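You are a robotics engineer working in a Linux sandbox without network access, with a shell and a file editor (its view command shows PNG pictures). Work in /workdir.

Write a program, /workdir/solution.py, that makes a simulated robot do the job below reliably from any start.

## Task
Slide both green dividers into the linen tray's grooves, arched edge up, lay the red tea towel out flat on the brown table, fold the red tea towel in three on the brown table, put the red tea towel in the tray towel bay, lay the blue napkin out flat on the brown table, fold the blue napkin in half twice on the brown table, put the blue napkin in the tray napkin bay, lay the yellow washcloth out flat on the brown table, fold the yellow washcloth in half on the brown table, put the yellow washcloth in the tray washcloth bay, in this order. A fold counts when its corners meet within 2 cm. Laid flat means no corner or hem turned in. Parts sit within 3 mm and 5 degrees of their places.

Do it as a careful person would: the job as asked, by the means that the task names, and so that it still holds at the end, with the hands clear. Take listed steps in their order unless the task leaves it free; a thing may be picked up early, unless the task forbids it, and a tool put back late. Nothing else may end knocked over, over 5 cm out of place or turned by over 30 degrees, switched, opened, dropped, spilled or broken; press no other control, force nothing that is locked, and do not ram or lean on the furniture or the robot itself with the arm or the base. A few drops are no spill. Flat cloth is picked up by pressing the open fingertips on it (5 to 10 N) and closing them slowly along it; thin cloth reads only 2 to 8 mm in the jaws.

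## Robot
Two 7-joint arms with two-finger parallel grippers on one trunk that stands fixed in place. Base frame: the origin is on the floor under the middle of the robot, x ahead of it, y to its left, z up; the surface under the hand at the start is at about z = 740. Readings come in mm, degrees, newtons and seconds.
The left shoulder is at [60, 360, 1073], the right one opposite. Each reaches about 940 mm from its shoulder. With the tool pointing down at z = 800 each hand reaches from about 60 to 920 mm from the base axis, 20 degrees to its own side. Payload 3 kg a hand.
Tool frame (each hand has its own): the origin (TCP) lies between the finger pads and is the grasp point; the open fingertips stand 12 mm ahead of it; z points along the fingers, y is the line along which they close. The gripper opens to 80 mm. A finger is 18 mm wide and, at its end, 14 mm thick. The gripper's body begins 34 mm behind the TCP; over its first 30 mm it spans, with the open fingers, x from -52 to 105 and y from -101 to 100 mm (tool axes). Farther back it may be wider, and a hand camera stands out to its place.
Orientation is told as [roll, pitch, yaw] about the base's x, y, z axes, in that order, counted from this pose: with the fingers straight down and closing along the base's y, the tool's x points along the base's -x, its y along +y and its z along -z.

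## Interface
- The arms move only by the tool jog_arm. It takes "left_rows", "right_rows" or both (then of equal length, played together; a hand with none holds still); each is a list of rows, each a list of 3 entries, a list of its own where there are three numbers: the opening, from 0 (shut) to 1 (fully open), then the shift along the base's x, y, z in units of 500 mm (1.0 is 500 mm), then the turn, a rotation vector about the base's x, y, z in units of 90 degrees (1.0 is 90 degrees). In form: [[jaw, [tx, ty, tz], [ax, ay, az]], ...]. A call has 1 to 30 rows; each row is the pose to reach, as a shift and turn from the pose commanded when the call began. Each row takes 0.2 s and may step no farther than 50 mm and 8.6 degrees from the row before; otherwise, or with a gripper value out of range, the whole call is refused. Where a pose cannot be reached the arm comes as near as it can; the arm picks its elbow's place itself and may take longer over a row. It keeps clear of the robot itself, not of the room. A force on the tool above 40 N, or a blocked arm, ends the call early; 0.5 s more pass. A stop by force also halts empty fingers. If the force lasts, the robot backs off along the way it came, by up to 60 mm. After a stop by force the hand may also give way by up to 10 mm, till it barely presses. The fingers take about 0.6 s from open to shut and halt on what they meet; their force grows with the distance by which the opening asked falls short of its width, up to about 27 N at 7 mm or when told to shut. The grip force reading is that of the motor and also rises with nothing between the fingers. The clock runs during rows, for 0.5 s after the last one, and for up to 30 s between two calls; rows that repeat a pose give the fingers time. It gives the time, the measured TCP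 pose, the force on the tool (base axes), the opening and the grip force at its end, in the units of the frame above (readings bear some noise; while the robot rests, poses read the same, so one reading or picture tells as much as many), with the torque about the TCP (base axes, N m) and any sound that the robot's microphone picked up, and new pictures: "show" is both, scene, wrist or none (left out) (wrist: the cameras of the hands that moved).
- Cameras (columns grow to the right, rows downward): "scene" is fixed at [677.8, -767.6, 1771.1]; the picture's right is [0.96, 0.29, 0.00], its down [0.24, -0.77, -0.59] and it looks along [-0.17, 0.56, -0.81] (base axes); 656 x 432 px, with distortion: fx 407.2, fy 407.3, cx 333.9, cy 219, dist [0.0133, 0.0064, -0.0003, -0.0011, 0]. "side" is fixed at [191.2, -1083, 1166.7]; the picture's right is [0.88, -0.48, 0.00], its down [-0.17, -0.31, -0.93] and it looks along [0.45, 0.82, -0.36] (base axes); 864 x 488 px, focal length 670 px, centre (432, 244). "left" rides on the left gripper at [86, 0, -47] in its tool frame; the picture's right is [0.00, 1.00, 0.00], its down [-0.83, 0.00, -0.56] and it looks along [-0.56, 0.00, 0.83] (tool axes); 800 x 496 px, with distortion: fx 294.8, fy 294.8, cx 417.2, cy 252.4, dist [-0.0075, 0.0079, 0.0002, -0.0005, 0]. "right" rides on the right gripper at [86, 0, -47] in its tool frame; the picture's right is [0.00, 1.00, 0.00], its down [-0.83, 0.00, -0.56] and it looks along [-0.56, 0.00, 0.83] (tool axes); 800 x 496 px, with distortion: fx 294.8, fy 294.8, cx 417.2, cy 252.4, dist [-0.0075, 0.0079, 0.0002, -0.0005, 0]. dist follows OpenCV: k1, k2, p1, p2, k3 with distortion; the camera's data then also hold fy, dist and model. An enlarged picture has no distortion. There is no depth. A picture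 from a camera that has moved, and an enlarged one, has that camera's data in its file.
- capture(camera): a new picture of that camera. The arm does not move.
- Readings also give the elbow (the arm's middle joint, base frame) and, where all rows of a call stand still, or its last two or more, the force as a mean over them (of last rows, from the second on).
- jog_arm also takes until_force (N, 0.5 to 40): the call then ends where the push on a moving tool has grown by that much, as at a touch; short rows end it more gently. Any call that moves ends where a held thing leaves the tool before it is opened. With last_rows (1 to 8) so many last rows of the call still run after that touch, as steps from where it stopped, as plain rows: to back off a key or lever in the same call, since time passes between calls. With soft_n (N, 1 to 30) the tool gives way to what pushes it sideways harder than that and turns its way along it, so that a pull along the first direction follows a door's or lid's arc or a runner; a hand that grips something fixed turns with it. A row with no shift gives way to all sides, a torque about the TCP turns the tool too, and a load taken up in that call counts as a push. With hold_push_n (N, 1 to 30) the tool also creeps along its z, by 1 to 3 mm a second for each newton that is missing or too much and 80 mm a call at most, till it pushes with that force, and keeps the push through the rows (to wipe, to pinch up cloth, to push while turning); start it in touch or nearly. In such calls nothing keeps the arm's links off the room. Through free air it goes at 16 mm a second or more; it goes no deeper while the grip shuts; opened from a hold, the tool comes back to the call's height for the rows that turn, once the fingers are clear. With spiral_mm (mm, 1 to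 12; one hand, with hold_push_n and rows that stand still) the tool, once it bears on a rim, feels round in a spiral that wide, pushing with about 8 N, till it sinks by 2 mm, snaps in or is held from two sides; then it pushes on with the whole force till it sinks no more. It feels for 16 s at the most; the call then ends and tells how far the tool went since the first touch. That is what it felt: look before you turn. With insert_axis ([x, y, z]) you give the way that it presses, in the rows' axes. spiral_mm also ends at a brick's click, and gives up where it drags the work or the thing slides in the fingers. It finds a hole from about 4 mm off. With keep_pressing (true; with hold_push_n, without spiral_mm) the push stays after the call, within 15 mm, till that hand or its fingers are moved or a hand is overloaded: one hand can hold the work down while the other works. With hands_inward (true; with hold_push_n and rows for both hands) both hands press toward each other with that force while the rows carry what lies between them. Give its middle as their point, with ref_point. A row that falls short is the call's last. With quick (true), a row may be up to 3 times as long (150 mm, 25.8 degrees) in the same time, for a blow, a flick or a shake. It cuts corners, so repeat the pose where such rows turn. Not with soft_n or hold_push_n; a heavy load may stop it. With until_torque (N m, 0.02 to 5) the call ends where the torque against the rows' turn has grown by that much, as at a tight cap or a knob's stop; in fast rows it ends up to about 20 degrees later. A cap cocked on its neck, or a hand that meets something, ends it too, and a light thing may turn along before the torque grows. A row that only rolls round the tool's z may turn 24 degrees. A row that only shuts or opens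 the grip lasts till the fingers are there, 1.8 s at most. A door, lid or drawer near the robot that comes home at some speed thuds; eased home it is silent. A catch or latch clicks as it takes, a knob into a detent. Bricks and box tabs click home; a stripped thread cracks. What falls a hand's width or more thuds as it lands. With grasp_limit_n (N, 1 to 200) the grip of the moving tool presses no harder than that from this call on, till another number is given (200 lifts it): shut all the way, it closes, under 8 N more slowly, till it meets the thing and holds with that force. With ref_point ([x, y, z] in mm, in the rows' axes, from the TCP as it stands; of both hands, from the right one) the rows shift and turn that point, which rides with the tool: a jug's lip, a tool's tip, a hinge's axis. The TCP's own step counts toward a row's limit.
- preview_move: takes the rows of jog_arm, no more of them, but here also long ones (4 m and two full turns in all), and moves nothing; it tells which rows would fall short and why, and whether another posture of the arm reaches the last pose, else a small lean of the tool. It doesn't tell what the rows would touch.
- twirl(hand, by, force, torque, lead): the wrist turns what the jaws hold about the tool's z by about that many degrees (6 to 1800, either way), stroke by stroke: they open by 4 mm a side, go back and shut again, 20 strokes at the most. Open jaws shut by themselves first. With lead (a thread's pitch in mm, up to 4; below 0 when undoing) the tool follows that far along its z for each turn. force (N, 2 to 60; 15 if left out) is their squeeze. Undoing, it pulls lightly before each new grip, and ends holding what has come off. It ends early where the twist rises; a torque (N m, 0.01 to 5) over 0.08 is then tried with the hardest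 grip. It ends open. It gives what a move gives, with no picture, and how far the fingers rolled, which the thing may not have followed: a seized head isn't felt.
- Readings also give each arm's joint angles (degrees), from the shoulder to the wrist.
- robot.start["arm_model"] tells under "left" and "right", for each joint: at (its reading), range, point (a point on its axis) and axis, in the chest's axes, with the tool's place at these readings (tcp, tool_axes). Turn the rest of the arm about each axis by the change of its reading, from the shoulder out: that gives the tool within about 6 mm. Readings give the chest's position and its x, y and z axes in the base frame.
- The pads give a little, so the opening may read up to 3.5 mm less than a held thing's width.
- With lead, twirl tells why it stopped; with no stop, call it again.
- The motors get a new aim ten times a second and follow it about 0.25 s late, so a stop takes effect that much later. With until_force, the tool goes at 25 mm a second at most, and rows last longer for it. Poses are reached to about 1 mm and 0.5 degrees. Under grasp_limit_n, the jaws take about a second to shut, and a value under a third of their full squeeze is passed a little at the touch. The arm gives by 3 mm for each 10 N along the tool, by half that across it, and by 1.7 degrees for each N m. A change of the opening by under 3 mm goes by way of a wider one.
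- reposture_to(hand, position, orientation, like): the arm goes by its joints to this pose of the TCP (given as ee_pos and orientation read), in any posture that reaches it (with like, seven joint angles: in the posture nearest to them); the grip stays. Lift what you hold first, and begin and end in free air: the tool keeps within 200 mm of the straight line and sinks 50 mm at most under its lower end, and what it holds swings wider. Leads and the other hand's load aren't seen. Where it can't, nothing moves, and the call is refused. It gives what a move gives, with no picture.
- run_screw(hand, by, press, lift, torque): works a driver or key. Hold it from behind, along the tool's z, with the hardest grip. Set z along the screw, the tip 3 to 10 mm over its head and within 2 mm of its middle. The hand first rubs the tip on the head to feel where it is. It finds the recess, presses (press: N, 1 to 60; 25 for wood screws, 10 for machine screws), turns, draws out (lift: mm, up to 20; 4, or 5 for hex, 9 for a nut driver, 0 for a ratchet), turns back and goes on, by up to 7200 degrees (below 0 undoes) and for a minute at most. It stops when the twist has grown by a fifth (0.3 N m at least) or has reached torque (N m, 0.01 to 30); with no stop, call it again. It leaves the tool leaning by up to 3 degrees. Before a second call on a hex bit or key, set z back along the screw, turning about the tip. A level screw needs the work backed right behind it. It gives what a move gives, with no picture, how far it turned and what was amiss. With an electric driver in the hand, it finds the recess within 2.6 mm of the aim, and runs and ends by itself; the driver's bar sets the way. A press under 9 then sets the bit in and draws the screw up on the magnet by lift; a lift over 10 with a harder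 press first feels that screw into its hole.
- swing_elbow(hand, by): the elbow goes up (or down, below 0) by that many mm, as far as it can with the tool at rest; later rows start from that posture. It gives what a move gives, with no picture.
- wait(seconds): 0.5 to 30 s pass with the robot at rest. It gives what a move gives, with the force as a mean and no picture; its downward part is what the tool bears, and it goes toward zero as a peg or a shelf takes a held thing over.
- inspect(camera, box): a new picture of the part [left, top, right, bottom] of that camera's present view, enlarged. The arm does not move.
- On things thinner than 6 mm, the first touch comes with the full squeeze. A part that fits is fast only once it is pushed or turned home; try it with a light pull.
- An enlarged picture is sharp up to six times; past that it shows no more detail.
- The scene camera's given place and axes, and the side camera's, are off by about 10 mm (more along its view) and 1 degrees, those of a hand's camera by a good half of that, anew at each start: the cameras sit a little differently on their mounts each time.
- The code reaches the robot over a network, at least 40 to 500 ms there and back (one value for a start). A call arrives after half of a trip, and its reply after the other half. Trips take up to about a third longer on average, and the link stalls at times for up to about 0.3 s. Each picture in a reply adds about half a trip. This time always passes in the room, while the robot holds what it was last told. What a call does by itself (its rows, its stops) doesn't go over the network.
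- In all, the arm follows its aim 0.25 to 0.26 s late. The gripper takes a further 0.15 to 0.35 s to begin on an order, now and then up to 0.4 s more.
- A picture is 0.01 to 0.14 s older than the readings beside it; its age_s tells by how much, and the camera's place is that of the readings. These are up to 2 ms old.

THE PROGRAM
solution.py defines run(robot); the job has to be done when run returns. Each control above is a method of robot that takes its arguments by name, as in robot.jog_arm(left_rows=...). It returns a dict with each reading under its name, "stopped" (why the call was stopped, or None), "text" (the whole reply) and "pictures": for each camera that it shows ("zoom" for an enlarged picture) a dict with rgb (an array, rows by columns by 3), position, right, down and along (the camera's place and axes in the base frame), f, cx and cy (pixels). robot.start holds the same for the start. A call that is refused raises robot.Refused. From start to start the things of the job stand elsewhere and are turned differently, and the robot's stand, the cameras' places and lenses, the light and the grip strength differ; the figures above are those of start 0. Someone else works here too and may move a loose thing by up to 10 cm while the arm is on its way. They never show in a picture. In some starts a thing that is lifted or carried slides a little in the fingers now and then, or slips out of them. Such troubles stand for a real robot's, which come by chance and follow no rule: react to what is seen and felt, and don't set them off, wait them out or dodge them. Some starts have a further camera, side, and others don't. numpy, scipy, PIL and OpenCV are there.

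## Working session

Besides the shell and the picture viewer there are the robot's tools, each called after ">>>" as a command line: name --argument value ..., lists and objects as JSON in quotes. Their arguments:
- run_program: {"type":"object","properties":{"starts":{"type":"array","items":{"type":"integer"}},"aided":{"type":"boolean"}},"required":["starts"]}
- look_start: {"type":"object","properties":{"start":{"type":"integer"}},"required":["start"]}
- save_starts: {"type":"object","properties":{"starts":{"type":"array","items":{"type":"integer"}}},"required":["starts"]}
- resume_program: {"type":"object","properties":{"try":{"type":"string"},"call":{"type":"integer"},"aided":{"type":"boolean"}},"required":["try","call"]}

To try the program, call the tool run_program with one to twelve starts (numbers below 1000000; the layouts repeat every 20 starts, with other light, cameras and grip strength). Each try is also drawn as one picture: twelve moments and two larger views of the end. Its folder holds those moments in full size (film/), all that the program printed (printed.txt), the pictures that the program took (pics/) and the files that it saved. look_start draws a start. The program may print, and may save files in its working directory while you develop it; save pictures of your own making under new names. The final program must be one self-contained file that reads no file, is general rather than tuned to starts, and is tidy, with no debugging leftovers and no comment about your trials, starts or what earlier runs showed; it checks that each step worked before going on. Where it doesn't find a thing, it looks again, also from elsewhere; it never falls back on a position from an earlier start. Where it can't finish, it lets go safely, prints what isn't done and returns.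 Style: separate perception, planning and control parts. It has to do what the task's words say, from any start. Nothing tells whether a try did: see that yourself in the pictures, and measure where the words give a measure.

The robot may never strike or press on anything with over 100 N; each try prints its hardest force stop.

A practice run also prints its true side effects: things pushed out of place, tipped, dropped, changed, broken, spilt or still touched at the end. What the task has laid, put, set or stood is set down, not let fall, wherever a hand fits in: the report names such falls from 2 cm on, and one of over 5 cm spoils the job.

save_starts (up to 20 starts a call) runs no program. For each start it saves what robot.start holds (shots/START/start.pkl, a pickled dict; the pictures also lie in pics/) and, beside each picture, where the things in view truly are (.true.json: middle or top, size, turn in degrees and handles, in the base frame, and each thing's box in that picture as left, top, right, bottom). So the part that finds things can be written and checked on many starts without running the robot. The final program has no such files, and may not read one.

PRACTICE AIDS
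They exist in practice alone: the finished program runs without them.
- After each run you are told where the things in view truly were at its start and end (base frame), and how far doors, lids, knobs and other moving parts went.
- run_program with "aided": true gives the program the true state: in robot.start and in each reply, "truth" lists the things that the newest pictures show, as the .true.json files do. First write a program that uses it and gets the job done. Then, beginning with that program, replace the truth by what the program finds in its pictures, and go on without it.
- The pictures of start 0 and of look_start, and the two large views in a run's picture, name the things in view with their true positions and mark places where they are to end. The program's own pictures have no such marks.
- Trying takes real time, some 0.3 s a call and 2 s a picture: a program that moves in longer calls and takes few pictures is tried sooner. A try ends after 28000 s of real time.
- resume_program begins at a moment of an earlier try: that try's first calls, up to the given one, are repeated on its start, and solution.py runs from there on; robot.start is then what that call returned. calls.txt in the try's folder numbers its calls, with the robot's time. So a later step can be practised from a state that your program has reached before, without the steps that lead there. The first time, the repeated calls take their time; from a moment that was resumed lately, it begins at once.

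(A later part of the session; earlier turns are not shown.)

```bash
cd /workdir; cat src/f_cloth_plan.py src/j_cloth.py
```

```text
# ======================================================================================
# Planning: where to pinch a cloth
# ======================================================================================

# A pinch: where the inner pad stands on the cloth, and the way from the hem into the cloth.
Pinch = namedtuple("Pinch", "at inward")
# A way to open a cloth; for each pinch, the belief that it takes one of the cloth's corners.
Move = namedtuple("Move", "score kind pinches beliefs")
# What the last move left: where the pinched spots were let go, with those beliefs.
Laid = namedtuple("Laid", "kind spots beliefs")
BITE = HEM_NIP.bite


def diagonal(cloth):
    return math.hypot(cloth.length, cloth.width)


def coverage(outline, cloth):
    return outline.area / (cloth.length * cloth.width)


def footing(outline, pinch):
    """The share of the inner fingertip that would stand on the cloth."""
    grid = np.array(list(itertools.product((1, 6, 11), (-7, -3, 0, 3, 7))))
    return outline.covers(pinch.at + grid @ np.array([pinch.inward, left_of(pinch.inward)])).mean()


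def tip_pinch(outline, tip, deeper=0):
    """A pinch that closes along the middle line of a tip."""
    for bite in BITE + deeper + np.arange(2, 50, 4):
        pinch = Pinch(tip.at + bite * tip.inward, tip.inward)
        if footing(outline, pinch) > 0.9:
            break
    return pinch


def hem_pinch(outline, tip, sense, along, start=11, deeper=0):
    """A pinch across a hem that leaves a tip counter-clockwise (1) or clockwise (-1)."""
    for run, slant in sorted(itertools.product(range(start, start + 50, 4), (0, 25, 50)),
                             key=lambda option: option[0] + option[1] / 2):
        inward = toward(heading(along) + sense * (90 - slant))
        border = outline.points[(tip.index + sense * run) % len(outline.points)]
        pinch = Pinch(border + (BITE + deeper) * inward, inward)
        if footing(outline, pinch) > 0.85:
            break
    return pinch


def end_pinches(outline, a, b, deeper=0):
    """Pinches at both ends of the hem that runs counter-clockwise from one tip to another."""
    along = unit(b.at - a.at)
    return hem_pinch(outline, a, 1, along, deeper=deeper), hem_pinch(outline, b, -1, -along, deeper=deeper)


def middle_pinch(outline, a, b, deeper):
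    """A pinch across the border, halfway between two neighbouring corners."""
    arc, inward = outline.arc(a.index, b.index), left_of(unit(b.at - a.at))
    middle = arc[abs((arc - (a.at + b.at) / 2) @ left_of(inward)) < 12]
    return Pinch(middle.mean(0) + (BITE + deeper) * inward, inward)


def line_pinches(outline, frame, fold):
    """Pinches across both ends of a fold's line; the one that leads a slide stands on the spine there."""
    before, a, b, after = frame.corners
    first, last = a + fold.share * (before - a), b + fold.share * (after - b)
    along, offsets = unit(last - first), outline.points - first
    runs = offsets[abs(cross2(along, offsets)) < fold.nip.bite] @ along
    far = runs > size(last - first) / 2
    return [Pinch(first + run * along + fold.nip.bite * left_of(along), left_of(along))
            for run in (np.median(runs[~far]) + 13.5, np.median(runs[far]) - (10.5 if fold.nip.slide else 13.5))]


def heap_pinch(outline, inward, allowed=True):
    """A pinch near the middle of a heap, with both fingers on it if there is room."""
    depth = ndimage.distance_transform_edt(outline.mask) * allowed
    spots = outline.plan.xy[depth >= min(25, depth.max())]
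    return Pinch(spots[np.argmin(np.linalg.norm(spots - outline.centre, axis=1))] + 15 * inward, inward)


def hunches(outline, laid):
    """For each tip, the belief that it is a corner which comes from how the cloth was laid down."""
    beliefs = np.zeros(len(outline.tips))
    if laid and outline.tips:
        places = np.array([tip.at for tip in outline.tips])
        gaps = np.linalg.norm(places[:, None] - laid.spots, axis=2)
        # What hung lowest is a corner, and lies farthest from where the hands let go.
        hung = gaps[:, 0] if laid.kind == "trail" else -places[:, 0]
        beliefs[np.argmax(hung)] = 0.55
        for spot, belief, gap in zip(laid.spots, laid.beliefs, gaps.T):
            outermost = np.where(gap < 75, (places - spot) @ unit(spot - outline.centre), -99)
            if gap.min() < 75:
                beliefs[np.argmax(outermost)] = 0.8 * belief
    return beliefs


def hem_moves(outline, cloth, laid, deeper):
    """Spreads by two tips that one of the cloth's own hems seems to join."""
    nearly_flat = coverage(outline, cloth) > 0.8
    for (a, hunch_a), (b, hunch_b) in itertools.permutations(zip(outline.tips, hunches(outline, laid)), 2):
        arc, span, way = outline.arc(a.index, b.index), size(b.at - a.at), unit(b.at - a.at)
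        if not 170 < span < 1.06 * cloth.length or len(arc) > 1.5 * span:
            continue
        beliefs = (max(a.trueness * bell(1 - a.arms[1] @ way, 0.1), hunch_a),
                   max(b.trueness * bell(1 + b.arms[0] @ way, 0.1), hunch_b))
        straight = bell(np.quantile(abs(cross2(way, arc - a.at)), 0.75), 0.05 * span)
        sharp = min(1.0, (180 - max(a.angle, b.angle)) / 70)
        whole = max(bell(span / side - 0.99, 0.07) for side in (cloth.length, cloth.width))
        score = straight * sharp * (0.25 + 0.75 * max(beliefs)) * (0.3 + 0.3 * min(beliefs) + 0.4 * whole)
        if span > 1.15 * cloth.width:
            score *= 0 if nearly_flat else 0.6
        if laid and len(laid.spots) == 2 and all(min(size(tip.at - spot) for spot in laid.spots) < 75 for tip in (a, b)):
            score *= 0.7 if nearly_flat else 0
        handy = 1 - abs(way[0]) * (0.2 + np.clip(a.at[1] - 150, 0, 200) / 800)
        yield Move(score * handy, "hem", end_pinches(outline, a, b, deeper), beliefs)


def straight_run(outline, tip, sense):
    """How far the border keeps its direction from a tip on."""
    points = outline.points[(tip.index + sense * np.arange(160)) % len(outline.points)]
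    return int(np.argmax(np.r_[abs(cross2(tip.arms[sense > 0], points - tip.at)) > 10, True]))


def slant_moves(outline, cloth, laid, deeper):
    """A spread by both ends of a drawn-out cloth; a square's off its diagonal, to part its corners."""
    if not laid or laid.kind != "trail" or len(outline.tips) < 2:
        return
    ends = max(itertools.combinations(zip(outline.tips, hunches(outline, laid)), 2),
               key=lambda pair: size(pair[0][0].at - pair[1][0].at))
    (a, hunch_a), (b, hunch_b) = sorted(ends, key=lambda end: -end[0].angle if end[0].angle < 105 else 0)[::-1]
    if size(a.at - b.at) < 0.68 * diagonal(cloth):
        return
    second, belief = tip_pinch(outline, b, deeper), max(b.trueness, hunch_b)
    if cloth.length == cloth.width:
        sense = max((-1, 1), key=lambda s: straight_run(outline, b, s) * abs(cross2(unit(a.at - b.at), b.arms[s > 0])))
        start = int(np.clip(straight_run(outline, b, sense) - 20, 55, 110))
        second, belief = hem_pinch(outline, b, sense, b.arms[sense > 0], start, deeper), 0
    yield Move(0.33, "slant", (tip_pinch(outline, a, deeper), second), (max(a.trueness, hunch_a), belief))


def trail_moves(outline, cloth, laid, deeper):
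    """Draws by one tip, best a corner that stands far out."""
    for tip, hunch in zip(outline.tips, hunches(outline, laid)):
        belief = max(tip.trueness, hunch)
        score = 0.08 + 0.07 * belief + 0.04 * size(tip.at - outline.centre) / 200
        yield Move(score / (3 if coverage(outline, cloth) > 0.8 else 1), "trail",
                   (tip_pinch(outline, tip, deeper),), (belief,))


def heap_move(outline):
    return Move(0.02, "trail", (heap_pinch(outline, vec(1, 0)),), (0,))


def opening_moves(outline, cloth, laid, tried, deeper):
    """All ways to open a cloth further, the best first; what was tried on a like shape counts less."""
    def worth(move):
        middle = np.mean([pinch.at for pinch in move.pinches], axis=0)
        return move.score * 0.5 ** sum(
            kind == move.kind and size(spot - middle) < 35 and abs(area / outline.area - 1) < 0.12
            for kind, spot, area in tried)

    moves = [move for kind in (hem_moves, slant_moves, trail_moves) for move in kind(outline, cloth, laid, deeper)
             if move.score > 0.01 and all(footing(outline, pinch) > 0.6 for pinch in move.pinches)]
    return sorted([*moves, heap_move(outline)], key=worth, reverse=True)


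# ======================================================================================
# Planning: the hands' poses and paths for cloth
# ======================================================================================

# A hand's way to make a pinch: its yaw, its axes while it carries and its pose while it shuts.
Grip = namedtuple("Grip", "pinch yaw axes pose")


def tip_pose(xy, z, axes):
    """The tool pose that has the fingertips at this place."""
    return Pose(lifted(xy, z) - FINGERTIP * axes[:, 2], axes)


def tipped(way, angle):
    """The turn that leans a gripper's body toward a level direction."""
    return turn(lifted(left_of(way), 0), angle)


def leaning(hand, pose, most=50):
    """The pose with the fingers slanted from or toward the shoulder as far as reach demands."""
    axis = np.cross(lifted(pose.at - SHOULDER[hand], 0), UP) * np.sign(stretch(hand, pose) - ARM_LENGTH / 2)
    for angle in range(0, most + 1, 2):
        leant = Pose(pose.at, turn(axis, angle) @ pose.axes)
        if not cramped(hand, leant) and reach_margin(hand, leant) > 15:
            break
    return leant


def plan_grip(hand, pinch, z, outward=None, splay=0):
    """How a hand can make a pinch at height z, its camera and its splay outward if given; or None."""
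    options = []
    for yaw, lean in itertools.product(heading(pinch.inward) + vec(90, -90), (0, 4, -4, 8, -8, 16, -16)):
        side = 0 if outward is None else toward(yaw) @ outward
        axes = tipped(toward(yaw) * np.sign(side), splay) @ tool(yaw) if splay else tool(yaw)
        leant = turn(lifted(pinch.inward, 0), lean) @ axes
        pose = tip_pose(pinch.at, z + 7 * size(leant[:2, 2]), leant)
        if feasible(hand, pose) and reach_margin(hand, pose) > 14 and size(leant[:2, 2]) < 0.3 and (
                not splay or pose.axes[:2, 2] @ outward < -0.13):
            options.append((abs(lean) / 8 + abs(twist(hand, pose)) / 200 + 4 * side, Grip(pinch, yaw, axes, pose)))
    return min(options, key=lambda option: option[0])[1] if options else None


def plan_single(pinch, z):
    """The grip of the hand that reaches a pinch better, by that hand's name; or None."""
    grips = {hand: plan_grip(hand, pinch, z) for hand in HANDS}
    hand = max(filter(grips.get, HANDS), key=lambda hand: reach_margin(hand, grips[hand].pose), default=None)
    return hand and {hand: grips[hand]}


def body_extent(yaw, way):
    """How far an upright gripper's body reaches from its fingers in this direction."""
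    ahead = toward(yaw) @ way
    return max(52 * ahead, -105 * ahead) + 101 * abs(cross2(toward(yaw), way))


def plan_pairs(pinches, z):
    """The ways to share two pinches between the hands, those that need the least swing first."""
    options = []
    for left, right in (pinches, pinches[::-1]):
        way, span = unit(left.at - right.at), size(left.at - right.at)
        splay = 12 * (span < 150)
        grips = {"left": plan_grip("left", left, z, way, splay), "right": plan_grip("right", right, z, -way, splay)}
        if way[1] > -0.25 and all(grips.values()) and span + 2 * splay > 20 + (
                body_extent(grips["left"].yaw, -way) + body_extent(grips["right"].yaw, way)):
            options.append((-way[1], grips))
    return [grips for _, grips in sorted(options, key=lambda option: option[0])]


def middle_of(grips):
    return np.mean([grip.pinch.at for grip in grips.values()], axis=0)


def carried(grips, middle, z, swing=0.0, wider=0.0):
    """The hands' poses with the middle of their pinches at a place, swung about it and pulled wider.

    Hands that stand close together gain room near the robot by slanting alike, not each its own way.
    """
    rotation = turn(UP, swing)
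    arms = {hand: rotation[:2, :2] @ (grip.pinch.at - middle_of(grips)) for hand, grip in grips.items()}
    close = 0 < max(map(size, arms.values())) < 80
    for slant in range(0, 34 if close else 1, 3):
        poses = {hand: tip_pose(middle + arm + unit(arm) * wider / 2, z, tipped(vec(1, 0), slant) @ rotation @ grips[hand].axes)
                 for hand, arm in arms.items()}
        if not any(cramped(hand, pose) for hand, pose in poses.items()):
            break
    return {hand: leaning(hand, pose) for hand, pose in poses.items()}


def pair_steps(grips, middle, z, span, bearing=90.0):
    """Both hands' poses with their line, right to left, at this bearing."""
    swing = bearing - heading(grips["left"].pinch.at - grips["right"].pinch.at)
    return {hand: leaning(hand, tip_pose(middle + sign * span / 2 * toward(bearing), z, tool(grips[hand].yaw + swing)))
            for hand, sign in zip(HANDS, (1, -1))}


def in_step(*stages):
    """Paths for the hands from a list of poses that they are to pass together."""
    return {hand: [stage[hand] for stage in stages] for hand in stages[0]}


def drawing_path(edge, hang, level, end):
    """Places along x, with heights, that draw hanging cloth over the table's edge and on to an end.

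    The fingertips first sink to a level beside the table, so that the hem trails and can't turn under.
    """
    beside = max(edge - 50, 212)
    return [(beside, hang + 30), (beside, level), (edge + 35, level),
            (min(edge + 10 + level, end - 20), 28), (end - 20, 28)]


def fold_route(scene, fold, frame):
    """Places and heights for the middle of the fingertips that lay a cloth down folded."""
    held, extent = fold.nip.opening / 2, frame.sides[1::2].mean()
    long, short = fold.share * extent - held, (1 - fold.share) * extent - held
    if fold.way[1]:
        run, landing = 1.3 * long + 40, vec(scene.near_x + 255, scene.wall_y - 385)
        return [(landing - (0, back), height) for back, height in
                ((run, long + 20), (run, long + 6), (run - 35, long - 18), (30, 28), (0, 9))]
    hem = max(scene.near_x + 45, 330)
    if long < short + 30:
        path = [*drawing_path(scene.near_x, long, long - 42, hem + long), (hem + long, 11)]
        return [(vec(x, 0), height) for x, height in path]
    arm = (long - held) / 2
    over = [(hem + held + arm * (1 + ahead), arm * height) for ahead, height in
            ((0.62, 0.6), (0.3, 0.88), (0, 1.02), (-0.33, 0.94), (-0.67, 0.72), (-0.95, 0.35), (-1.11, 0.09))]
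    path = [*drawing_path(scene.near_x, long, short + 15, hem + long - 8), (hem + long - 8, 16), *over]
    return [(vec(x, scene.rest_y + 50 + frame.sides[2] / 2), height) for x, height in path]


def swing_to(grips, way):
    """The least turn that makes the pinched side of a hanging cloth lead along a way."""
    swing = (heading(-way) - heading(sum(grip.pinch.inward for grip in grips.values())) + 180) % 360 - 180
< truncated lines 299-308 >
...efore, after)] + [(0, 0)]


def slid(grips, nip, opening):
    """The grips as far along their ridge as they have slid when the fingers have shut to this opening."""
    ridge = left_of(unit(sum(grip.pinch.inward for grip in grips.values())))
    shift = math.copysign(nip.slide * (nip.opening - opening), ridge.sum()) * ridge
    return {hand: grip._replace(pinch=Pinch(grip.pinch.at + shift, grip.pinch.inward),
                                pose=Pose(grip.pose.at + lifted(shift, 0), grip.pose.axes))
            for hand, grip in grips.items()}


def closing_pose(grip, nip, opening):
    """The tool's pose when the fingers have shut to this opening."""
    inward, opening = lifted(grip.pinch.inward, 0), max(opening, 3)
    slant = tipped(-grip.pinch.inward, math.degrees(math.asin(nip.step / (max(opening, 18) + 14))))
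    pad = grip.pose.at + FINGERTIP * grip.pose.axes[:, 2] - inward * nip.drift * (nip.opening - opening)
    return tip_pose(pad - inward * opening / 2, pad[2] - (slant @ inward)[2] * opening / 2, slant @ grip.pose.axes)

# ======================================================================================
# Control: handling cloth
# ======================================================================================

ASIDE = {"left": Pose(vec(330, 470, 1120), tool(-90)), "right": Pose(vec(400, -380, 1050), tool(60))}


class ClothHands:
    """The elementary moves on cloth: look, pinch, let go, trail, spread, turn over and lay in."""

    TAUT, STROKE = 8.0, 45.0

    def __init__(self, arms, scene):
        self.arms, self.scene, self.z = arms, scene, scene.table_z
        self.places, self.misses = {}, 0

    # Looking.

    def outline_in(self, view, cloth, around):
        plan = Plan(view, around, 430, self.z + cloth.thick + 1)
        x, y = np.moveaxis(plan.xy, -1, 0)
        area = (x > self.scene.near_x + 3) & (x < self.scene.near_x + 690) & (y < self.scene.wall_y - 4)
        mask = cloth_mask(plan, cloth.colour, area & (y > self.scene.tray.middle[1] + TRAY_WIDTH / 2 + 12),
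                          np.linalg.norm(plan.xy - self.scene.rest_at, axis=2) < 0.7 * REST_LENGTH)
        return None if mask is None else Outline(plan, mask)

    def view_of(self, spot, yaw=0):
        hand = "left" if spot[1] > -60 else "right"
        target = lifted((spot[0], min(spot[1], self.scene.wall_y - 190)), self.z)
        pose = viewpoint(target + 110 * lifted(toward(yaw), 0), 500, yaw, 24)
        if not feasible(hand, pose):
            pose = overhead(hand, target, 500, yaw, 20)
        self.clear_for([hand])
        return self.arms.view_from(hand, pose, 0.95)

    def look(self, cloth):
        """The cloth's whole outline, from above where it was last seen or put, or else elsewhere."""
        near = self.scene.near_x
        spot, others = self.places[cloth], [vec(near + 200, 100), vec(near + 380, 380), vec(near + 250, -200)]
        for attempt in range(7):
            outline = self.outline_in(self.view_of(spot, -90 * (attempt % 3 == 2)), cloth, spot)
            if outline and not outline.cut_off:
                self.places[cloth] = outline.centre
                return outline
            spot = outline.box().mean(0) if outline else others[attempt % 3]
        raise Unfinished(f"the {cloth.name} was not found")

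    def look_in_bay(self, cloth):
        """Measures the tray anew; the outline of the cloth if it lies in or on its bay, else None."""
        scene, index = self.scene, CLOTHS.index(cloth)
        self.clear_for(["right"])
        view = scene.view_tray(lambda tray: tray.bay(index), 300, 0.72)
        plan = Plan(view, scene.tray.bay(index), 200, self.z + TRAY_FLOOR + cloth.folds[-1].layers * cloth.thick + 5)
        mask = bay_mask(plan, cloth.colour, (abs(scene.tray.local(plan.xy)) < (TRAY_LENGTH / 2 + 10, 165)).all(-1))
        return None if mask is None else Outline(plan, mask)

    # Holding.

    def clear_for(self, hands):
        """Sends an idle hand out of the way."""
        for hand in HANDS:
            if hand not in hands and not self.arms.fly(hand, ASIDE[hand]):
                self.arms.go(hand, ASIDE[hand])

    def hover(self, grips):
        """Brings the hands over their pinches, a little apart and the farther one first."""
        middle = np.mean([grip.pose.at for grip in grips.values()], axis=0)
        poses = {hand: leaning(hand, Pose(grip.pose.at + 45 * unit(grip.pose.at - middle) + 130 * UP, grip.pose.axes))
                 for hand, grip in sorted(grips.items(), key=lambda item: -item[1].pose.at[0])}
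        for busy in (grips, ()):
            self.clear_for(busy)
            if all(self.arms.fly(hand, pose) for hand, pose in poses.items()):
                return True
        return False

    def holding(self, cloth, hands, least):
        return all(max(0.25 * cloth.thick + 0.7, least) < self.arms.width(hand) < 17 for hand in hands)

    def pinch(self, cloth, grips, nip=HEM_NIP, layers=1):
        """Presses the fingertips down and shuts them slowly; the grips as they then stand, or None."""
        arms, width, heights = self.arms, nip.opening, dict.fromkeys(grips, layers * cloth.thick + 9)

        def stage(placed, asked, above=0.0):
            return {hand: Step(*raised(closing_pose(grip, nip, placed), heights[hand] + above), asked)
                    for hand, grip in slid(grips, nip, placed).items()}

        def press(steps):
            done = arms.move(in_step(*itertools.starmap(stage, steps)), hold_push_n=nip.press, insert_axis=[0, 0, -1])
            heights.update({hand: arms.aim[hand].at[2] - closing_pose(grip, nip, min(map(arms.width, grips))).at[2]
                            for hand, grip in grips.items()})
            return done

        if not arms.move(in_step(stage(width, width, 41), stage(width, width)), step=36, hold=1):
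            return self.let_go(grips)
        steps = [(width, width)] * (9 if nip.slide else 4)
        for _ in range(6):
            if press(steps + closing_steps(nip, width)):
                break
            steps, width = [], min(map(arms.width, grips))
        if self.holding(cloth, grips, nip.least * (self.misses < 2)):
            self.misses = 0
            return slid(grips, nip, closing_steps(nip, width)[-1][0])
        self.misses += 1
        if nip.drift:
            # Opening under pressure draws the ridge flat again.
            press([*closing_steps(nip, nip.opening)[::-1], *[(nip.opening, nip.opening)] * 3])
        return self.let_go(grips, opening=max(nip.opening, 34))

    def let_go(self, hands, stroke=(0, 0), opening=34):
        """Opens the fingers and rises; a stroke first brushes flat the hem that stood between them."""
        arms = self.arms
        arms.move({hand: [Step(opening=opening)] for hand in hands})
        beyond = {hand: Pose(arms.aim[hand].at + (*stroke, 0), arms.aim[hand].axes) for hand in hands}
        self.mark("open", hands)
        arms.move({hand: [leaning(hand, pose), leaning(hand, raised(pose, 25))] for hand, pose in beyond.items()}, step=14)
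        arms.move({hand: [leaning(hand, raised(pose, 125))] for hand, pose in beyond.items()})

    def carry(self, cloth, grips, stages, **options):
        """Takes pinched cloth through stages; if that fails, what is still held is put back."""
        arms = self.arms

        def held():
            return [arms.width(hand) > 0.7 for hand in grips]

        if all(held()) and arms.move(in_step(*stages), **options) and all(held()):
            return True
        self.places[cloth] = np.mean([arms.aim[hand].at[:2] for hand in grips], axis=0)
        if any(held()):
            start, high = middle_of(grips), self.z + 0.65 * diagonal(cloth)
            above = {hand: leaning(hand, raised(arms.aim[hand], max(high - arms.aim[hand].at[2], 0))) for hand in grips}
            arms.move(in_step(above, carried(grips, start, high), carried(grips, start, self.z + 30)), step=40)
            self.places[cloth] = start
        self.let_go(grips)
        return False

    # Moves.

    def shift(self, cloth, grips, spot):
        """Lifts a heap of cloth and puts it down at a spot."""
        (hand, grip), = grips.items()
        if not (self.hover(grips) and self.pinch(cloth, grips)):
            return False
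        yaw, high = -90 if hand == "left" else 60, self.z + 0.7 * diagonal(cloth)
        path = [tip_pose(grip.pinch.at, high, tool(grip.yaw)), tip_pose(spot, high, tool(yaw)),
                tip_pose(spot, self.z + 25, tool(yaw))]
        if not self.carry(cloth, grips, [{hand: leaning(hand, pose)} for pose in path]):
            return False
        self.places[cloth] = spot
        self.let_go(grips)
        return True

    def trail(self, cloth, grips):
        """Lets the cloth hang from one pinch and draws it out along the table's near side."""
        (hand, grip), = grips.items()
        if not self.pinch(cloth, grips):
            return None
        length, way = diagonal(cloth), vec(0, 1 if hand == "left" else -1)
        middle = self.places[cloth] = vec(self.scene.near_x + 135, 90)
        end = middle + way * length / 2
        start = end - way * (length + 60)

        def at(xy, height, yaw=-135 * way[1]):
            return {hand: leaning(hand, tip_pose(xy, self.z + height, tool(yaw)))}

        if not (self.carry(cloth, grips, [at(grip.pinch.at, 0.7 * length, grip.yaw), at(start, length + 15)], hold=3)
                and self.carry(cloth, grips, [at(start + 60 * way, length - 35), at(end - 35 * way, 28), at(end, 9)],
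                               step=36)):
            return None
        self.let_go(grips)
        return {hand: end}

    def spread_stages(self, cloth, grips):
        """The poses that lift a cloth by two pinches, the middle of its laying place and its length there."""
        scene, (left, right) = self.scene, (grips[hand].pinch.at for hand in HANDS)
        span, bearing = size(left - right) + self.TAUT, 90 + (heading(left - right) + 90) % 360 - 180
        drop = cloth.length if span < 1.15 * cloth.width else cloth.width
        breadth = max(span + 14, cloth.width)
        place = vec(max(scene.near_x + 55, 345) + drop / 2,
                    min(scene.rest_y + 50 + breadth / 2, scene.wall_y - 240 - breadth / 2))
        eased = np.clip(bearing, 55, 125)
        swung = middle_of(grips) + abs(bearing - eased) / 70 * (vec(520, place[1]) - middle_of(grips))
        return [pair_steps(grips, middle_of(grips), self.z + 18, span, bearing),
                pair_steps(grips, swung, self.z + 90, span, eased),
                pair_steps(grips, swung, self.z + 0.6 * drop, span, (eased + 90) / 2),
                pair_steps(grips, vec(400, place[1]), self.z + drop + 10, span)], place, drop

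    def can_spread(self, cloth, grips):
        down = {hand: grip.pose for hand, grip in grips.items()}
        return self.hover(grips) and self.arms.can_move(in_step(down, *self.spread_stages(cloth, grips)[0]))

    def spread(self, cloth, grips, slack):
        """Lifts the cloth by two pinches, pulls them taut and draws it onto the table over its edge."""
        arms, (lift, place, drop) = self.arms, self.spread_stages(cloth, grips)
        hang, span = drop - BITE, lift[-1]["left"].at[1] - lift[-1]["right"].at[1]
        if not (self.pinch(cloth, grips) and self.carry(cloth, grips, lift, step=42)):
            return None
        if slack:
            arms.move(in_step(pair_steps(grips, vec(400, place[1]), self.z + drop + 10, span + slack)),
                      step=5, until_force=3)
            span = arms.pose("left").at[1] - arms.pose("right").at[1] - 2
        end = place[0] + drop / 2 - BITE
        lay = [pair_steps(grips, vec(x, place[1]), self.z + height, span) for x, height in
               (*drawing_path(self.scene.near_x, hang, hang - 48, end), (end, cloth.thick + 4))]
        if not self.carry(cloth, grips, lay, step=32):
            return None
        self.mark("laid", grips)
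        self.places[cloth] = place
        self.let_go(grips, (self.STROKE, 0), 24)
        return {hand: pose.at[:2] for hand, pose in lay[-1].items()}

    def drape(self, cloth, grips, fold, route):
        """Folds a pinched cloth: lets it hang from the hands and lays it down along a route."""
        swing, gathered = swing_to(grips, vec(*fold.way)), middle_of(grips) + fold.nip.bite * vec(*fold.way)
        lift = [carried(grips, gathered, self.z + height, 0, self.TAUT) for height in (22, 0.85 * route[0][1])]
        over = [carried(grips, gathered + share * (route[0][0] - gathered), self.z + route[0][1], share * swing, self.TAUT)
                for share in (0.25, 0.5, 0.75, 1)]
        lay = [carried(grips, spot, self.z + height, swing, self.TAUT) for spot, height in route]
        if not (self.carry(cloth, grips, lift, step=26) and self.carry(cloth, grips, over, step=26, hold=3)):
            return False
        self.mark("hang", grips)
        if not self.carry(cloth, grips, lay[1:], step=20):
            return False
        self.mark("laid", grips)
        way = unit(route[-1][0] - route[-2][0])
        self.places[cloth] = route[-1][0] - 50 * way
        self.let_go(grips, (fold.nip.opening / 2 + 6) * way, 24)
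        return True

    def lay_in(self, cloth, grips, depth):
        """Lets a pinched stack hang, draws its end over the wall of its bay and lays it in."""
        tray, start = self.scene.tray, middle_of(grips)
        inward = unit(sum(grip.pinch.inward for grip in grips.values()))
        axis, wall, top = ((tray.across, -150, TRAY_RIM) if cloth.lead[1]
                           else (tray.along, -92, TRAY_FLOOR + DIVIDER_HEIGHT))
        bay, way = tray.bay(CLOTHS.index(cloth)), axis * np.sign(axis @ cloth.lead)
        hang = depth - cloth.nip.bite
        end, clear = hang - depth / 2 + 3, TRAY_FLOOR + DIVIDER_HEIGHT + hang + 45

        def lifting(run, height):
            return carried(grips, start + run * inward, self.z + height, 0, self.TAUT)

        def laying(run, height):
            return carried(grips, bay + run * way, self.z + height, swing_to(grips, way), self.TAUT)

        if not self.carry(cloth, grips, [lifting(0, 24), lifting(0.3 * hang, 0.7 * hang),
                                         lifting(0.6 * hang, hang + 10), lifting(0.6 * hang, clear)], step=28):
            return False
        self.mark("hang", grips)
        if not (self.carry(cloth, grips, [laying(wall - 25, clear)], step=30, hold=2)
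                and self.carry(cloth, grips, [laying(wall - 25, top + hang - 22), laying(wall + 35, top + hang - 35),
                                              laying(end - 20, TRAY_FLOOR + 40), laying(end, TRAY_FLOOR + 16)], step=16)):
            return False
        self.mark("down", grips)
        self.let_go(grips, min(cloth.nip.bite - 10, -wall - 40 - end) * way, 22)
        return True

    def mark(self, what, hands):
        pass
```

```bash
cd /workdir; cat src/k_linen.py src/z_job.py src/h_scene.py
```

```text
# ======================================================================================
# Control: one cloth from heap to bay
# ======================================================================================

class Linen:
    """Spreads, folds and stows the cloths, judging each move by a new look."""

    PATIENCE = 4200

    def __init__(self, arms, scene):
        self.arms, self.scene, self.z = arms, scene, scene.table_z
        self.hands = ClothHands(arms, scene)
        self.waiting = list(CLOTHS)
        for cloth in CLOTHS:
            outline = self.hands.outline_in(scene.first_views["left"], cloth, SURVEY_AT["left"])
            self.hands.places[cloth] = outline.centre if outline else SURVEY_AT["left"][:2]

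    def make_room(self, cloth):
        """Moves the cloths that wait their turn to free spots along the wall."""
        scene, places = self.scene, self.hands.places
        for other in self.waiting:
            for _ in range(3):
                free = [spot for spot in (vec(scene.near_x + run, scene.wall_y - 135) for run in (430, 160))
                        if all(size(spot - places[one]) > 200 for one in self.waiting if one is not other)]
                if other is cloth or not free or places[other][1] > scene.wall_y - 185:
                    break
                grip = plan_grip("left", heap_pinch(self.hands.look(other), vec(1, 0)), self.z)
                if grip:
                    self.hands.shift(other, {"left": grip}, free[0])

    def put_away(self, cloth):
        """Takes a cloth from heap to bay, beginning anew whenever a step has left it out of shape."""
        for attempt in range(12):
            outline = self.flatten(cloth, shake=attempt > 0)
            for fold in cloth.folds:
                outline = outline and self.fold(cloth, outline, fold)
            if outline and self.stow(cloth, outline):
                self.waiting.remove(cloth)
                return
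        raise Unfinished(f"the {cloth.name} would not stay folded")

    def flatten(self, cloth, shake):
        """The outline of the cloth lying flat; to shake out old folds it is first drawn by its top layer."""
        laid, tried, leeway = None, [], 0
        for count in range(30):
            if self.arms.reading["t"] > self.PATIENCE:
                break
            self.make_room(cloth)
            outline = self.hands.look(cloth)
            moves = opening_moves(outline, cloth, laid, tried, 8 * (self.hands.misses % 3))
            if shake and not count:
                moves.insert(0, heap_move(outline))
            elif is_flat(outline, cloth, leeway):
                return outline
            # Creases that outlast several spreads keep a corner or hem from lying quite straight.
            leeway = min(leeway + 1.5 * (coverage(outline, cloth) > 0.95), 6)
            laid = self.open_out(cloth, outline, moves, laid, tried)
        raise Unfinished(f"the {cloth.name} would not lie flat")

    def open_out(self, cloth, outline, moves, laid, tried):
        """Makes the best move that the arms can manage; tells how it left the cloth."""
        hands = self.hands
        for move in moves:
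            if any(pinch.at[1] > self.scene.wall_y - 125 or (pinch.at - 50 * pinch.inward)[0] < self.scene.near_x
                   for pinch in move.pinches):
                continue
            if move.kind == "trail":
                grips = plan_single(move.pinches[0], self.z)
                if not (grips and hands.hover(grips)):
                    continue
                spots = hands.trail(cloth, grips)
            else:
                slack = 70 if move.kind == "slant" else 0 if coverage(outline, cloth) > 0.85 and min(move.beliefs) > 0.3 else 35
                grips = next((grips for grips in plan_pairs(move.pinches, self.z)
                              if hands.can_spread(cloth, grips)), None)
                if not grips:
                    continue
                spots = hands.spread(cloth, grips, slack)
            tried.append((move.kind, np.mean([pinch.at for pinch in move.pinches], axis=0), outline.area))
            if not spots:
                return laid if hands.misses else None
            beliefs = [next(belief for pinch, belief in zip(move.pinches, move.beliefs) if pinch is grip.pinch)
                       for grip in grips.values()]
            return Laid(move.kind, np.array([spots[hand] for hand in grips]), beliefs)
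        raise Unfinished(f"the {cloth.name} lies out of reach")

    def fold(self, cloth, outline, fold):
        """Makes a fold; the new outline, or None if the cloth has to be spread again."""
        sides = Frame(outline).sides
        for _ in range(3):
            self.make_fold(cloth, outline, fold)
            outline = self.hands.look(cloth)
            if is_folded(outline, fold):
                return outline
            if abs(Frame(outline).sides - sides).max() > 12 or Frame(outline).cut.max() > 12:
                break
        return None

    def make_fold(self, cloth, outline, fold):
        frame = Frame(outline, fold.way)
        route = fold_route(self.scene, fold, frame)
        options = [grips for grips in plan_pairs(line_pinches(outline, frame, fold), self.z)
                   if not fold.way[1] or grips["left"].pinch.at[0] > grips["right"].pinch.at[0]]
        grips = next(filter(self.hands.hover, options), None)
        grips = grips and self.hands.pinch(cloth, grips, fold.nip, fold.layers // 2)
        return grips and self.hands.drape(cloth, grips, fold, route)

    def stow(self, cloth, outline):
        """Puts a folded cloth in its bay; False if it is back on the table and has to be spread again."""
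        self.hands.look_in_bay(cloth)
        for _ in range(3):
            self.make_stow(cloth, outline)
            stowed = self.hands.look_in_bay(cloth)
            if stowed and is_folded(stowed, cloth.folds[-1]) and (
                    abs(self.scene.tray.local(stowed.points) - ((CLOTHS.index(cloth) - 1) * BAY_PITCH, 0)) < (97, 152)).all():
                return True
            if stowed:
                self.take_out(cloth, stowed)
                return False
            outline = self.hands.look(cloth)
            if not is_folded(outline, cloth.folds[-1]):
                break
        return False

    def take_out(self, cloth, outline):
        """Lifts a cloth from its bay, where the hand's body fits between the dividers, onto the table."""
        for _ in range(4):
            tray = self.scene.tray
            outward = tray.along * (1 if cloth is CLOTHS[-1] else -1)
            offset = outline.plan.xy - tray.bay(CLOTHS.index(cloth))
            allowed = (abs(offset @ outward + 26) < 9) & (abs(offset @ tray.across) < 95)
            grip = (outline.mask & allowed).any() and plan_grip(
                "right", heap_pinch(outline, tray.across, allowed), self.z + TRAY_FLOOR, outward)
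            if grip:
                self.hands.shift(cloth, {"right": grip}, vec(self.scene.near_x + 190, 100))
            outline = self.hands.look_in_bay(cloth)
            if not outline:
                return
        raise Unfinished(f"the {cloth.name} lies in the tray out of shape")

    def make_stow(self, cloth, outline):
        frame, deeper = Frame(outline, cloth.handle), cloth.nip.bite - BITE
        if frame.sides[2] > 200:
            options = plan_pairs(end_pinches(outline, *frame.tips[1:3], deeper), self.z)
        else:
            grip = plan_grip("right", middle_pinch(outline, *frame.tips[1:3], deeper), self.z, vec(-1, -1))
            options = [{"right": grip}] if grip else []
        grips = next(filter(self.hands.hover, options), None)
        grips = grips and self.hands.pinch(cloth, grips, cloth.nip, cloth.folds[-1].layers)
        return grips and self.hands.lay_in(cloth, grips, frame.sides[1::2].mean())


# ======================================================================================
# The job
# ======================================================================================

def run(robot):
    arms, left_to_do = Arms(robot), ["fit the dividers", *(f"fold and stow the {cloth.name}" for cloth in CLOTHS)]
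    try:
        scene = Scene(arms)
        scene.survey()
        arms.go("left", HOME["left"])
        DividerFitter(arms, scene).fit_both()
        left_to_do.pop(0)
        linen = Linen(arms, scene)
        for cloth in CLOTHS:
            linen.put_away(cloth)
            left_to_do.pop(0)
    except (Unfinished, robot.Refused) as trouble:
        print(f"Stopped: {trouble}. Not done: {'; '.join(left_to_do)}.")

# ======================================================================================
# Control: looking round
# ======================================================================================

HOME = {"left": Pose(vec(380, 430, 1080), tool()), "right": Pose(vec(380, -430, 1080), tool())}
SURVEY_AT = {"left": vec(540, 250, NOMINAL_TABLE), "right": vec(600, -400, NOMINAL_TABLE)}
SURVEY_VIEWS = ((330, -45, 30), (330, -35, 0), (330, 35, 0), (330, 45, 30), (450, 0, 25))


class Scene:
    """What has been measured of the table and the tray."""

    def __init__(self, arms):
        self.arms = arms
        self.table_z = self.near_x = self.wall_y = self.tray = self.rest_at = self.rest_y = None
        self.first_views = {}

    def survey(self):
        """Calibrates both hand cameras on their halves of the table, and measures the table."""
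        pictures = {hand: [] for hand in HANDS}
        for shift in (0, -60):
            for height, yaw, pitch in SURVEY_VIEWS:
                self.arms.move({hand: [viewpoint(SURVEY_AT[hand] + (shift, 0, 0), height, sign * yaw, pitch)]
                                for hand, sign in zip(HANDS, (-1, 1))}, hold=2, show="wrist")
                for hand in HANDS:
                    pictures[hand].append(self.arms.reading["pictures"].get(hand)
                                          or self.arms.picture(hand))
            results = {hand: calibrate(pictures[hand], SURVEY_AT[hand]) for hand in HANDS}
            if all(mount is not None for mount, _ in results.values()):
                break
        else:
            raise Unfinished("the hand cameras found too little to calibrate on")
        for hand in HANDS:
            self.arms.mount[hand] = results[hand][0]
            self.first_views[hand] = View(pictures[hand][-1], results[hand][0])
        view = self.first_views["left"]
        self.table_z = table_height(results["left"][1])
        self.near_x = table_edge(view, self.table_z, 0, (180, 420), (-100, 500))
        self.wall_y = table_edge(view, self.table_z, 1, (500, 780), (self.near_x + 20, self.near_x + 400))
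        self.find_tray(self.first_views["right"])

    def find_tray(self, view=None):
        """Searches the right half of the table for the tray, from several places if need be."""
        rim_z = self.table_z + TRAY_RIM
        for shift in ((0, 0), (0, -120), (-100, 0), (0, 140)):
            if view is None:
                pose = overhead("right", SURVEY_AT["right"] + (*shift, 0), 450, 0, 25)
                view = self.arms.view_from("right", pose)
            tray = fit_tray(view, rim_z, search_tray(view, rim_z))
            if tray and self.tray:
                self.tray = Tray(tray.middle, tray.angle + 180 * (tray.along @ self.tray.along < 0))
            elif tray:
                self.tray = orient_tray(view, self.table_z + TRAY_FLOOR, tray)
            if tray:
                return
            view = None
        raise Unfinished("the tray was not found")

    def view_tray(self, spot_of, height, zoom):
        """A view from above a spot of the tray, on which the tray's pose is measured anew."""
        rim_z = self.table_z + TRAY_RIM
        for _ in range(3):
            facing = 180 + (self.tray.angle + 90) % 180 - 90
            pose = overhead("right", lifted(spot_of(self.tray), rim_z), height, facing)
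            view = self.arms.view_from("right", pose, zoom)
            tray = fit_tray(view, rim_z, self.tray)
            if tray:
                self.tray = tray
                return view
            self.find_tray()
        raise Unfinished("the tray could not be measured")
```

```bash
cd /workdir; sed -n 292,312p src/f_cloth_plan.py; cat dev/x10.py; cat dev/build.sh; cat dev/dbg2.py
```

```text
    path = [*drawing_path(scene.near_x, long, short + 15, hem + long - 8), (hem + long - 8, 16), *over]
    return [(vec(x, scene.rest_y + 50 + frame.sides[2] / 2), height) for x, height in path]


def swing_to(grips, way):
    """The least turn that makes the pinched side of a hanging cloth lead along a way."""
    swing = (heading(-way) - heading(sum(grip.pinch.inward for grip in grips.values())) + 180) % 360 - 180
    return swing if abs(swing) < 135 else swing - math.copysign(180, swing)


def closing_steps(nip, width):
    """For each row of a pinch from this width on, the opening that the tool is placed for and the one asked."""
    if nip.slide:
        steps = np.linspace(width, -8, math.ceil(width / 4) + 3)[1:]
        return [(placed, placed if placed > 5 else 0) for placed in (*steps, -8)]
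    widths = [*np.arange(width, 7, -max(5, width / 9)), 0]
    return [(after, asked) for before, after in zip(widths, widths[1:]) for asked in (before, after)] + [(0, 0)]


def slid(grips, nip, opening):
    """The grips as far along their ridge as they have slid when the fingers have shut to this opening."""
def wide(arms,hands,tag,box=(167,168,667,478),px=(600,372)):
    for h in hands:
        p=SPY[0].r.inspect(camera=h,box=list(box))['pictures']['zoom']
        cv2.imwrite(f'f{SPY[0].n:03d}_{tag}_{h[0]}.jpg',cv2.resize(p['rgb'][:,:,::-1],px,interpolation=cv2.INTER_AREA))
def near(arms,hands,tag): wide(arms,hands,tag,(247,200,587,410))
def peek(arms,h,pose,tag):
    if feasible(h,pose) and arms.fly(h,pose):
        arms.go(h,pose,80,hold=1); p=arms.picture(h,[237,140,597,340])
        cv2.imwrite(f'c{SPY[0].n:03d}_{tag}_{h[0]}.jpg',cv2.resize(p['rgb'][:,:,::-1],(720,400),interpolation=cv2.INTER_AREA))
        pickle.dump(({k:v for k,v in p.items() if k!='rgb'},p['rgb'].shape,arms.mount[h]),open(f'c{SPY[0].n:03d}_{tag}_{h[0]}.pkl','wb'))
    else: log('NOTE nopeek',tag,h)
def close_look(arms,o,tag,hands=HANDS):
    lo,hi=o.points[:,1].min(),o.points[:,1].max()
    P={'left':viewpoint(vec(o.centre[0],hi-15,742),150,-90,-12),'right':viewpoint(vec(o.centre[0],lo+15,742),150,90,-12)}
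    if P['left'].at[1]>480: P['left']=viewpoint(vec(o.centre[0],hi-15,742),170,-90,5)
    for h in hands: peek(arms,h,P[h],tag)
def desc(o):
    f=Frame(o); b=o.box(); s=[b[1]-b[0],b[2]-b[1]]; s.sort(key=lambda v:-abs(unit(v)[0]))
    return ' '.join('%d'%s for s in f.sides)+' c%d b%d'%(f.cut.max(),f.bulge)+' B%.0fx%.0f'%(size(s[0]),size(s[1]))
def instrument(L,limit):
    arms,H=L.arms,L.hands; Linen.PATIENCE=limit
    def mark(what,hands):
        who=sys._getframe(1).f_code.co_name
        if who=='lay_in' or who=='drape' and LAST.get('two'):
            wide(arms,list(hands),who[:3]+what); log('NOTE',who,what,[arms.width(h) for h in hands])
    H.mark=mark
    LAST['athold']=lambda hands: LAST.get('two') and near(arms,list(hands),'shut')
    def bay(o,s,c):
        log('NOTE BAY',c.colour,o and desc(o),s.scene.tray.middle,round(s.scene.tray.angle,1))
        if o:
            im=o.plan.rgb[:,:,::-1].copy(); truth(c,'bay'); pickle.dump((cv2.imencode('.png',im)[1],o.plan.origin,s.scene.tray.middle,s.scene.tray.angle),open(f'bay{SPY[0].n:03d}{c.colour[0]}.pkl','wb'))
            im=cv2.resize(im[70:330,30:370],None,fx=1.5,fy=1.5,interpolation=cv2.INTER_CUBIC); cv2.putText(im,desc(o)+' '+LAST.get('var',''),(5,380),0,.7,(255,255,255),2); cv2.imwrite(f'b{SPY[0].n:03d}{c.colour[0]}.jpg',im)
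    wrap(ClothHands,'look_in_bay',bay)
    def folded(r,s,c,o,f): LAST['tag']='F%d'%f.layers
    wrap(Linen,'make_fold',folded)
    wrap(Linen,'fold',lambda r,s,c,o,f: log('NOTE FOLD',c.colour,f.layers,bool(r),desc(LAST['o']),'t=%d'%arms.reading['t']))
    wrap(Linen,'flatten',lambda r,s,c,**k: log('NOTE FLAT',c.colour,desc(r),'t=%d'%arms.reading['t']))
def is_folded(o,fold):
    f=Frame(o); return f.cut.max()<22 and abs(f.sides-fold.extent[::-1]*2).max()<25
A_NIP=Nip(46,54,0,9,2.5,0,2.5)
VAR=dict(S=dict(nip=SPINE_NIP),A=dict(nip=A_NIP),Q=dict(nip=SPINE_NIP,handle=(0,1),lead=(0,1)),P=dict(nip=A_NIP,handle=(0,1),lead=(0,1)),
         T=dict(nip=SPINE_NIP._replace(drift=.25)))
SET={}
for _f in ('nip','handle','lead'):
    setattr(Cloth,_f,property(lambda c,f=_f,g=getattr(Cloth,_f): SET.get(c.name,{}).get(f) or g.__get__(c)))
LIMIT=1080
def EXP(robot,key):
    arms,scene=quick_scene(robot); L=Linen(arms,scene); instrument(L,LIMIT); H=L.hands; T,N,W=CLOTHS; k=key%12
    for c in (T,N) if k in (2,8,10) else (N,T):
        var=LAST['var']=('SAQSPSAQSPAQ' if c is N else 'SASTSAATSSAT')[k]; SET[c.name]=VAR[var]; log('NOTE VAR',var)
        for attempt in range(9):
            LAST['two']=False; o=L.fold(c,L.flatten(c,shake=attempt>0),c.folds[0]); LAST['two']=True
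            if o and c is N:
                slide={3:1.1,7:1.1,4:2.3,9:2.3}.get(k,1.75); log('NOTE slide',slide)
                o=L.fold(c,o,c.folds[1]._replace(nip=PLIES_NIP._replace(slide=slide)))
            if LAST['o'].area<0.42*c.length*c.width: close_look(arms,LAST['o'],c.colour[0]+'F',HANDS if c is T else ['right'])
            if not o: continue
            H.look_in_bay(c)
            for _ in range(3):
                L.make_stow(c,o); got=H.look_in_bay(c)
                if got: break
                o=H.look(c); log('NOTE again',desc(o))
                if not is_folded(o,c.folds[-1]): break
            if got:
                lo,hi=got.points[:,1].min(),got.points[:,1].max(); x=got.centre[0]
                for y,yaw in ((hi-15,-90),(lo+15,90)):
                    peek(arms,'right',viewpoint(vec(x,y,752),175,yaw,-5 if c is N else 12),c.colour[0]+var+'%d'%(yaw>0))
                L.waiting.remove(c); log('NOTE STOW',c.colour,var,'t=%d'%arms.reading['t']); break
#!/bin/bash
# build.sh [experiment file]: dev build with logging
cd /workdir; cat src/*.py dev/keys.py dev/debug.py dev/dc.py dev/dbg2.py $@ > solution.py; python3 -m py_compile solution.py && python3 -m pyflakes solution.py 2>/dev/null | head -20
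# ---- cloth dev hooks
def snap(arms,hands,tag):
    for h in hands:
        p=SPY[0].r.inspect(camera=h,box=[267,230,567,416])['pictures']['zoom']
        cv2.imwrite(f'f{SPY[0].n:03d}_{tag}_{h[0]}.jpg',cv2.resize(p['rgb'][:,:,::-1],(400,248),interpolation=cv2.INTER_AREA))
def far_snap(at,tag,half=230):
    "zoom of the fixed cameras round a place; refreshes the truth"
    for cam in ('scene','side'):
        c=SPY[0].start['pictures'].get(cam)
        if not c: continue
        d=at-vec(*c['position']); z=d@c['along']; u=c['cx']+c['f']*(d@c['right'])/z; v=c['cy']+c['f']*(d@c['down'])/z; r=c['f']*half/z
        H,W=c['rgb'].shape[:2]; u=np.clip(u,r*1.2,W-r*1.2); v=np.clip(v,r,H-r)
        p=SPY[0].inspect(camera=cam,box=[int(u-r*1.2),int(v-r),int(u+r*1.2),int(v+r)])['pictures']['zoom']
        cv2.imwrite(f's{SPY[0].n:03d}_{tag}_{cam}.jpg',cv2.resize(p['rgb'][:,:,::-1],(480,400),interpolation=cv2.INTER_AREA))
LAST={}
def _looked(o,s,cloth):
    f=Frame(o); sides=[round(x) for x in f.sides]
    log('   LOOK',cloth.colour,'area %.3f'%(o.area/cloth.length/cloth.width),'sides',sides,'cut',f.cut.round(),'bulge',round(f.bulge),'at',o.centre)
    LAST.update(o=o,name=f'o{SPY[0].n:03d}{cloth.colour[0]}.jpg',text=' '.join(map(str,sides))+' c%d '%f.cut.max()+LAST.pop('tag',''))
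    draw(o,LAST['name'],text=LAST['text'])
    if SAVE: pickle.dump((cv2.imencode('.png',o.plan.rgb)[1],o.plan.origin,np.packbits(o.plan.seen),cloth.colour,s.scene.near_x,s.scene.wall_y),open(f'p{SPY[0].n:03d}.pkl','wb'))
SAVE=True
wrap(ClothHands,'look',_looked)
_hold=ClothHands.holding
def _holding(s,cloth,hands,least):
    LAST['w']=[s.arms.width(h) for h in hands]; LAST.get('athold',lambda *a:0)(hands); return _hold(s,cloth,hands,least)
ClothHands.holding=_holding
def _pinched(r,s,cloth,grips,*a,**k):
    who=sys._getframe(2).f_code.co_name; P=[g.pinch for g in grips.values()]
    log('   PINCH',who,bool(r),LAST.pop('w',None))
    if 'o' in LAST: draw(LAST['o'],LAST['name'],marks=[p.at for p in P],lines=[(p.at,p.at-30*p.inward) for p in P],text=LAST['text']+' '+who[:6]+('' if r else ' X'))
wrap(ClothHands,'pinch',_pinched)
def quick_scene(robot):
    arms=Arms(robot); scene=Scene(arms); scene.survey()
    arms.go("left", HOME["left"]); DividerFitter(arms, scene).fit_both()
    log('scene',scene.table_z,scene.near_x,scene.wall_y,scene.rest_y)
    return arms,scene
def truth(cloth,tag=''):
    t=SPY[0].T.get(cloth.name); log('   TRUTH',tag,cloth.colour,{k:v for k,v in (t or {}).items() if k not in('name','box')})
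```

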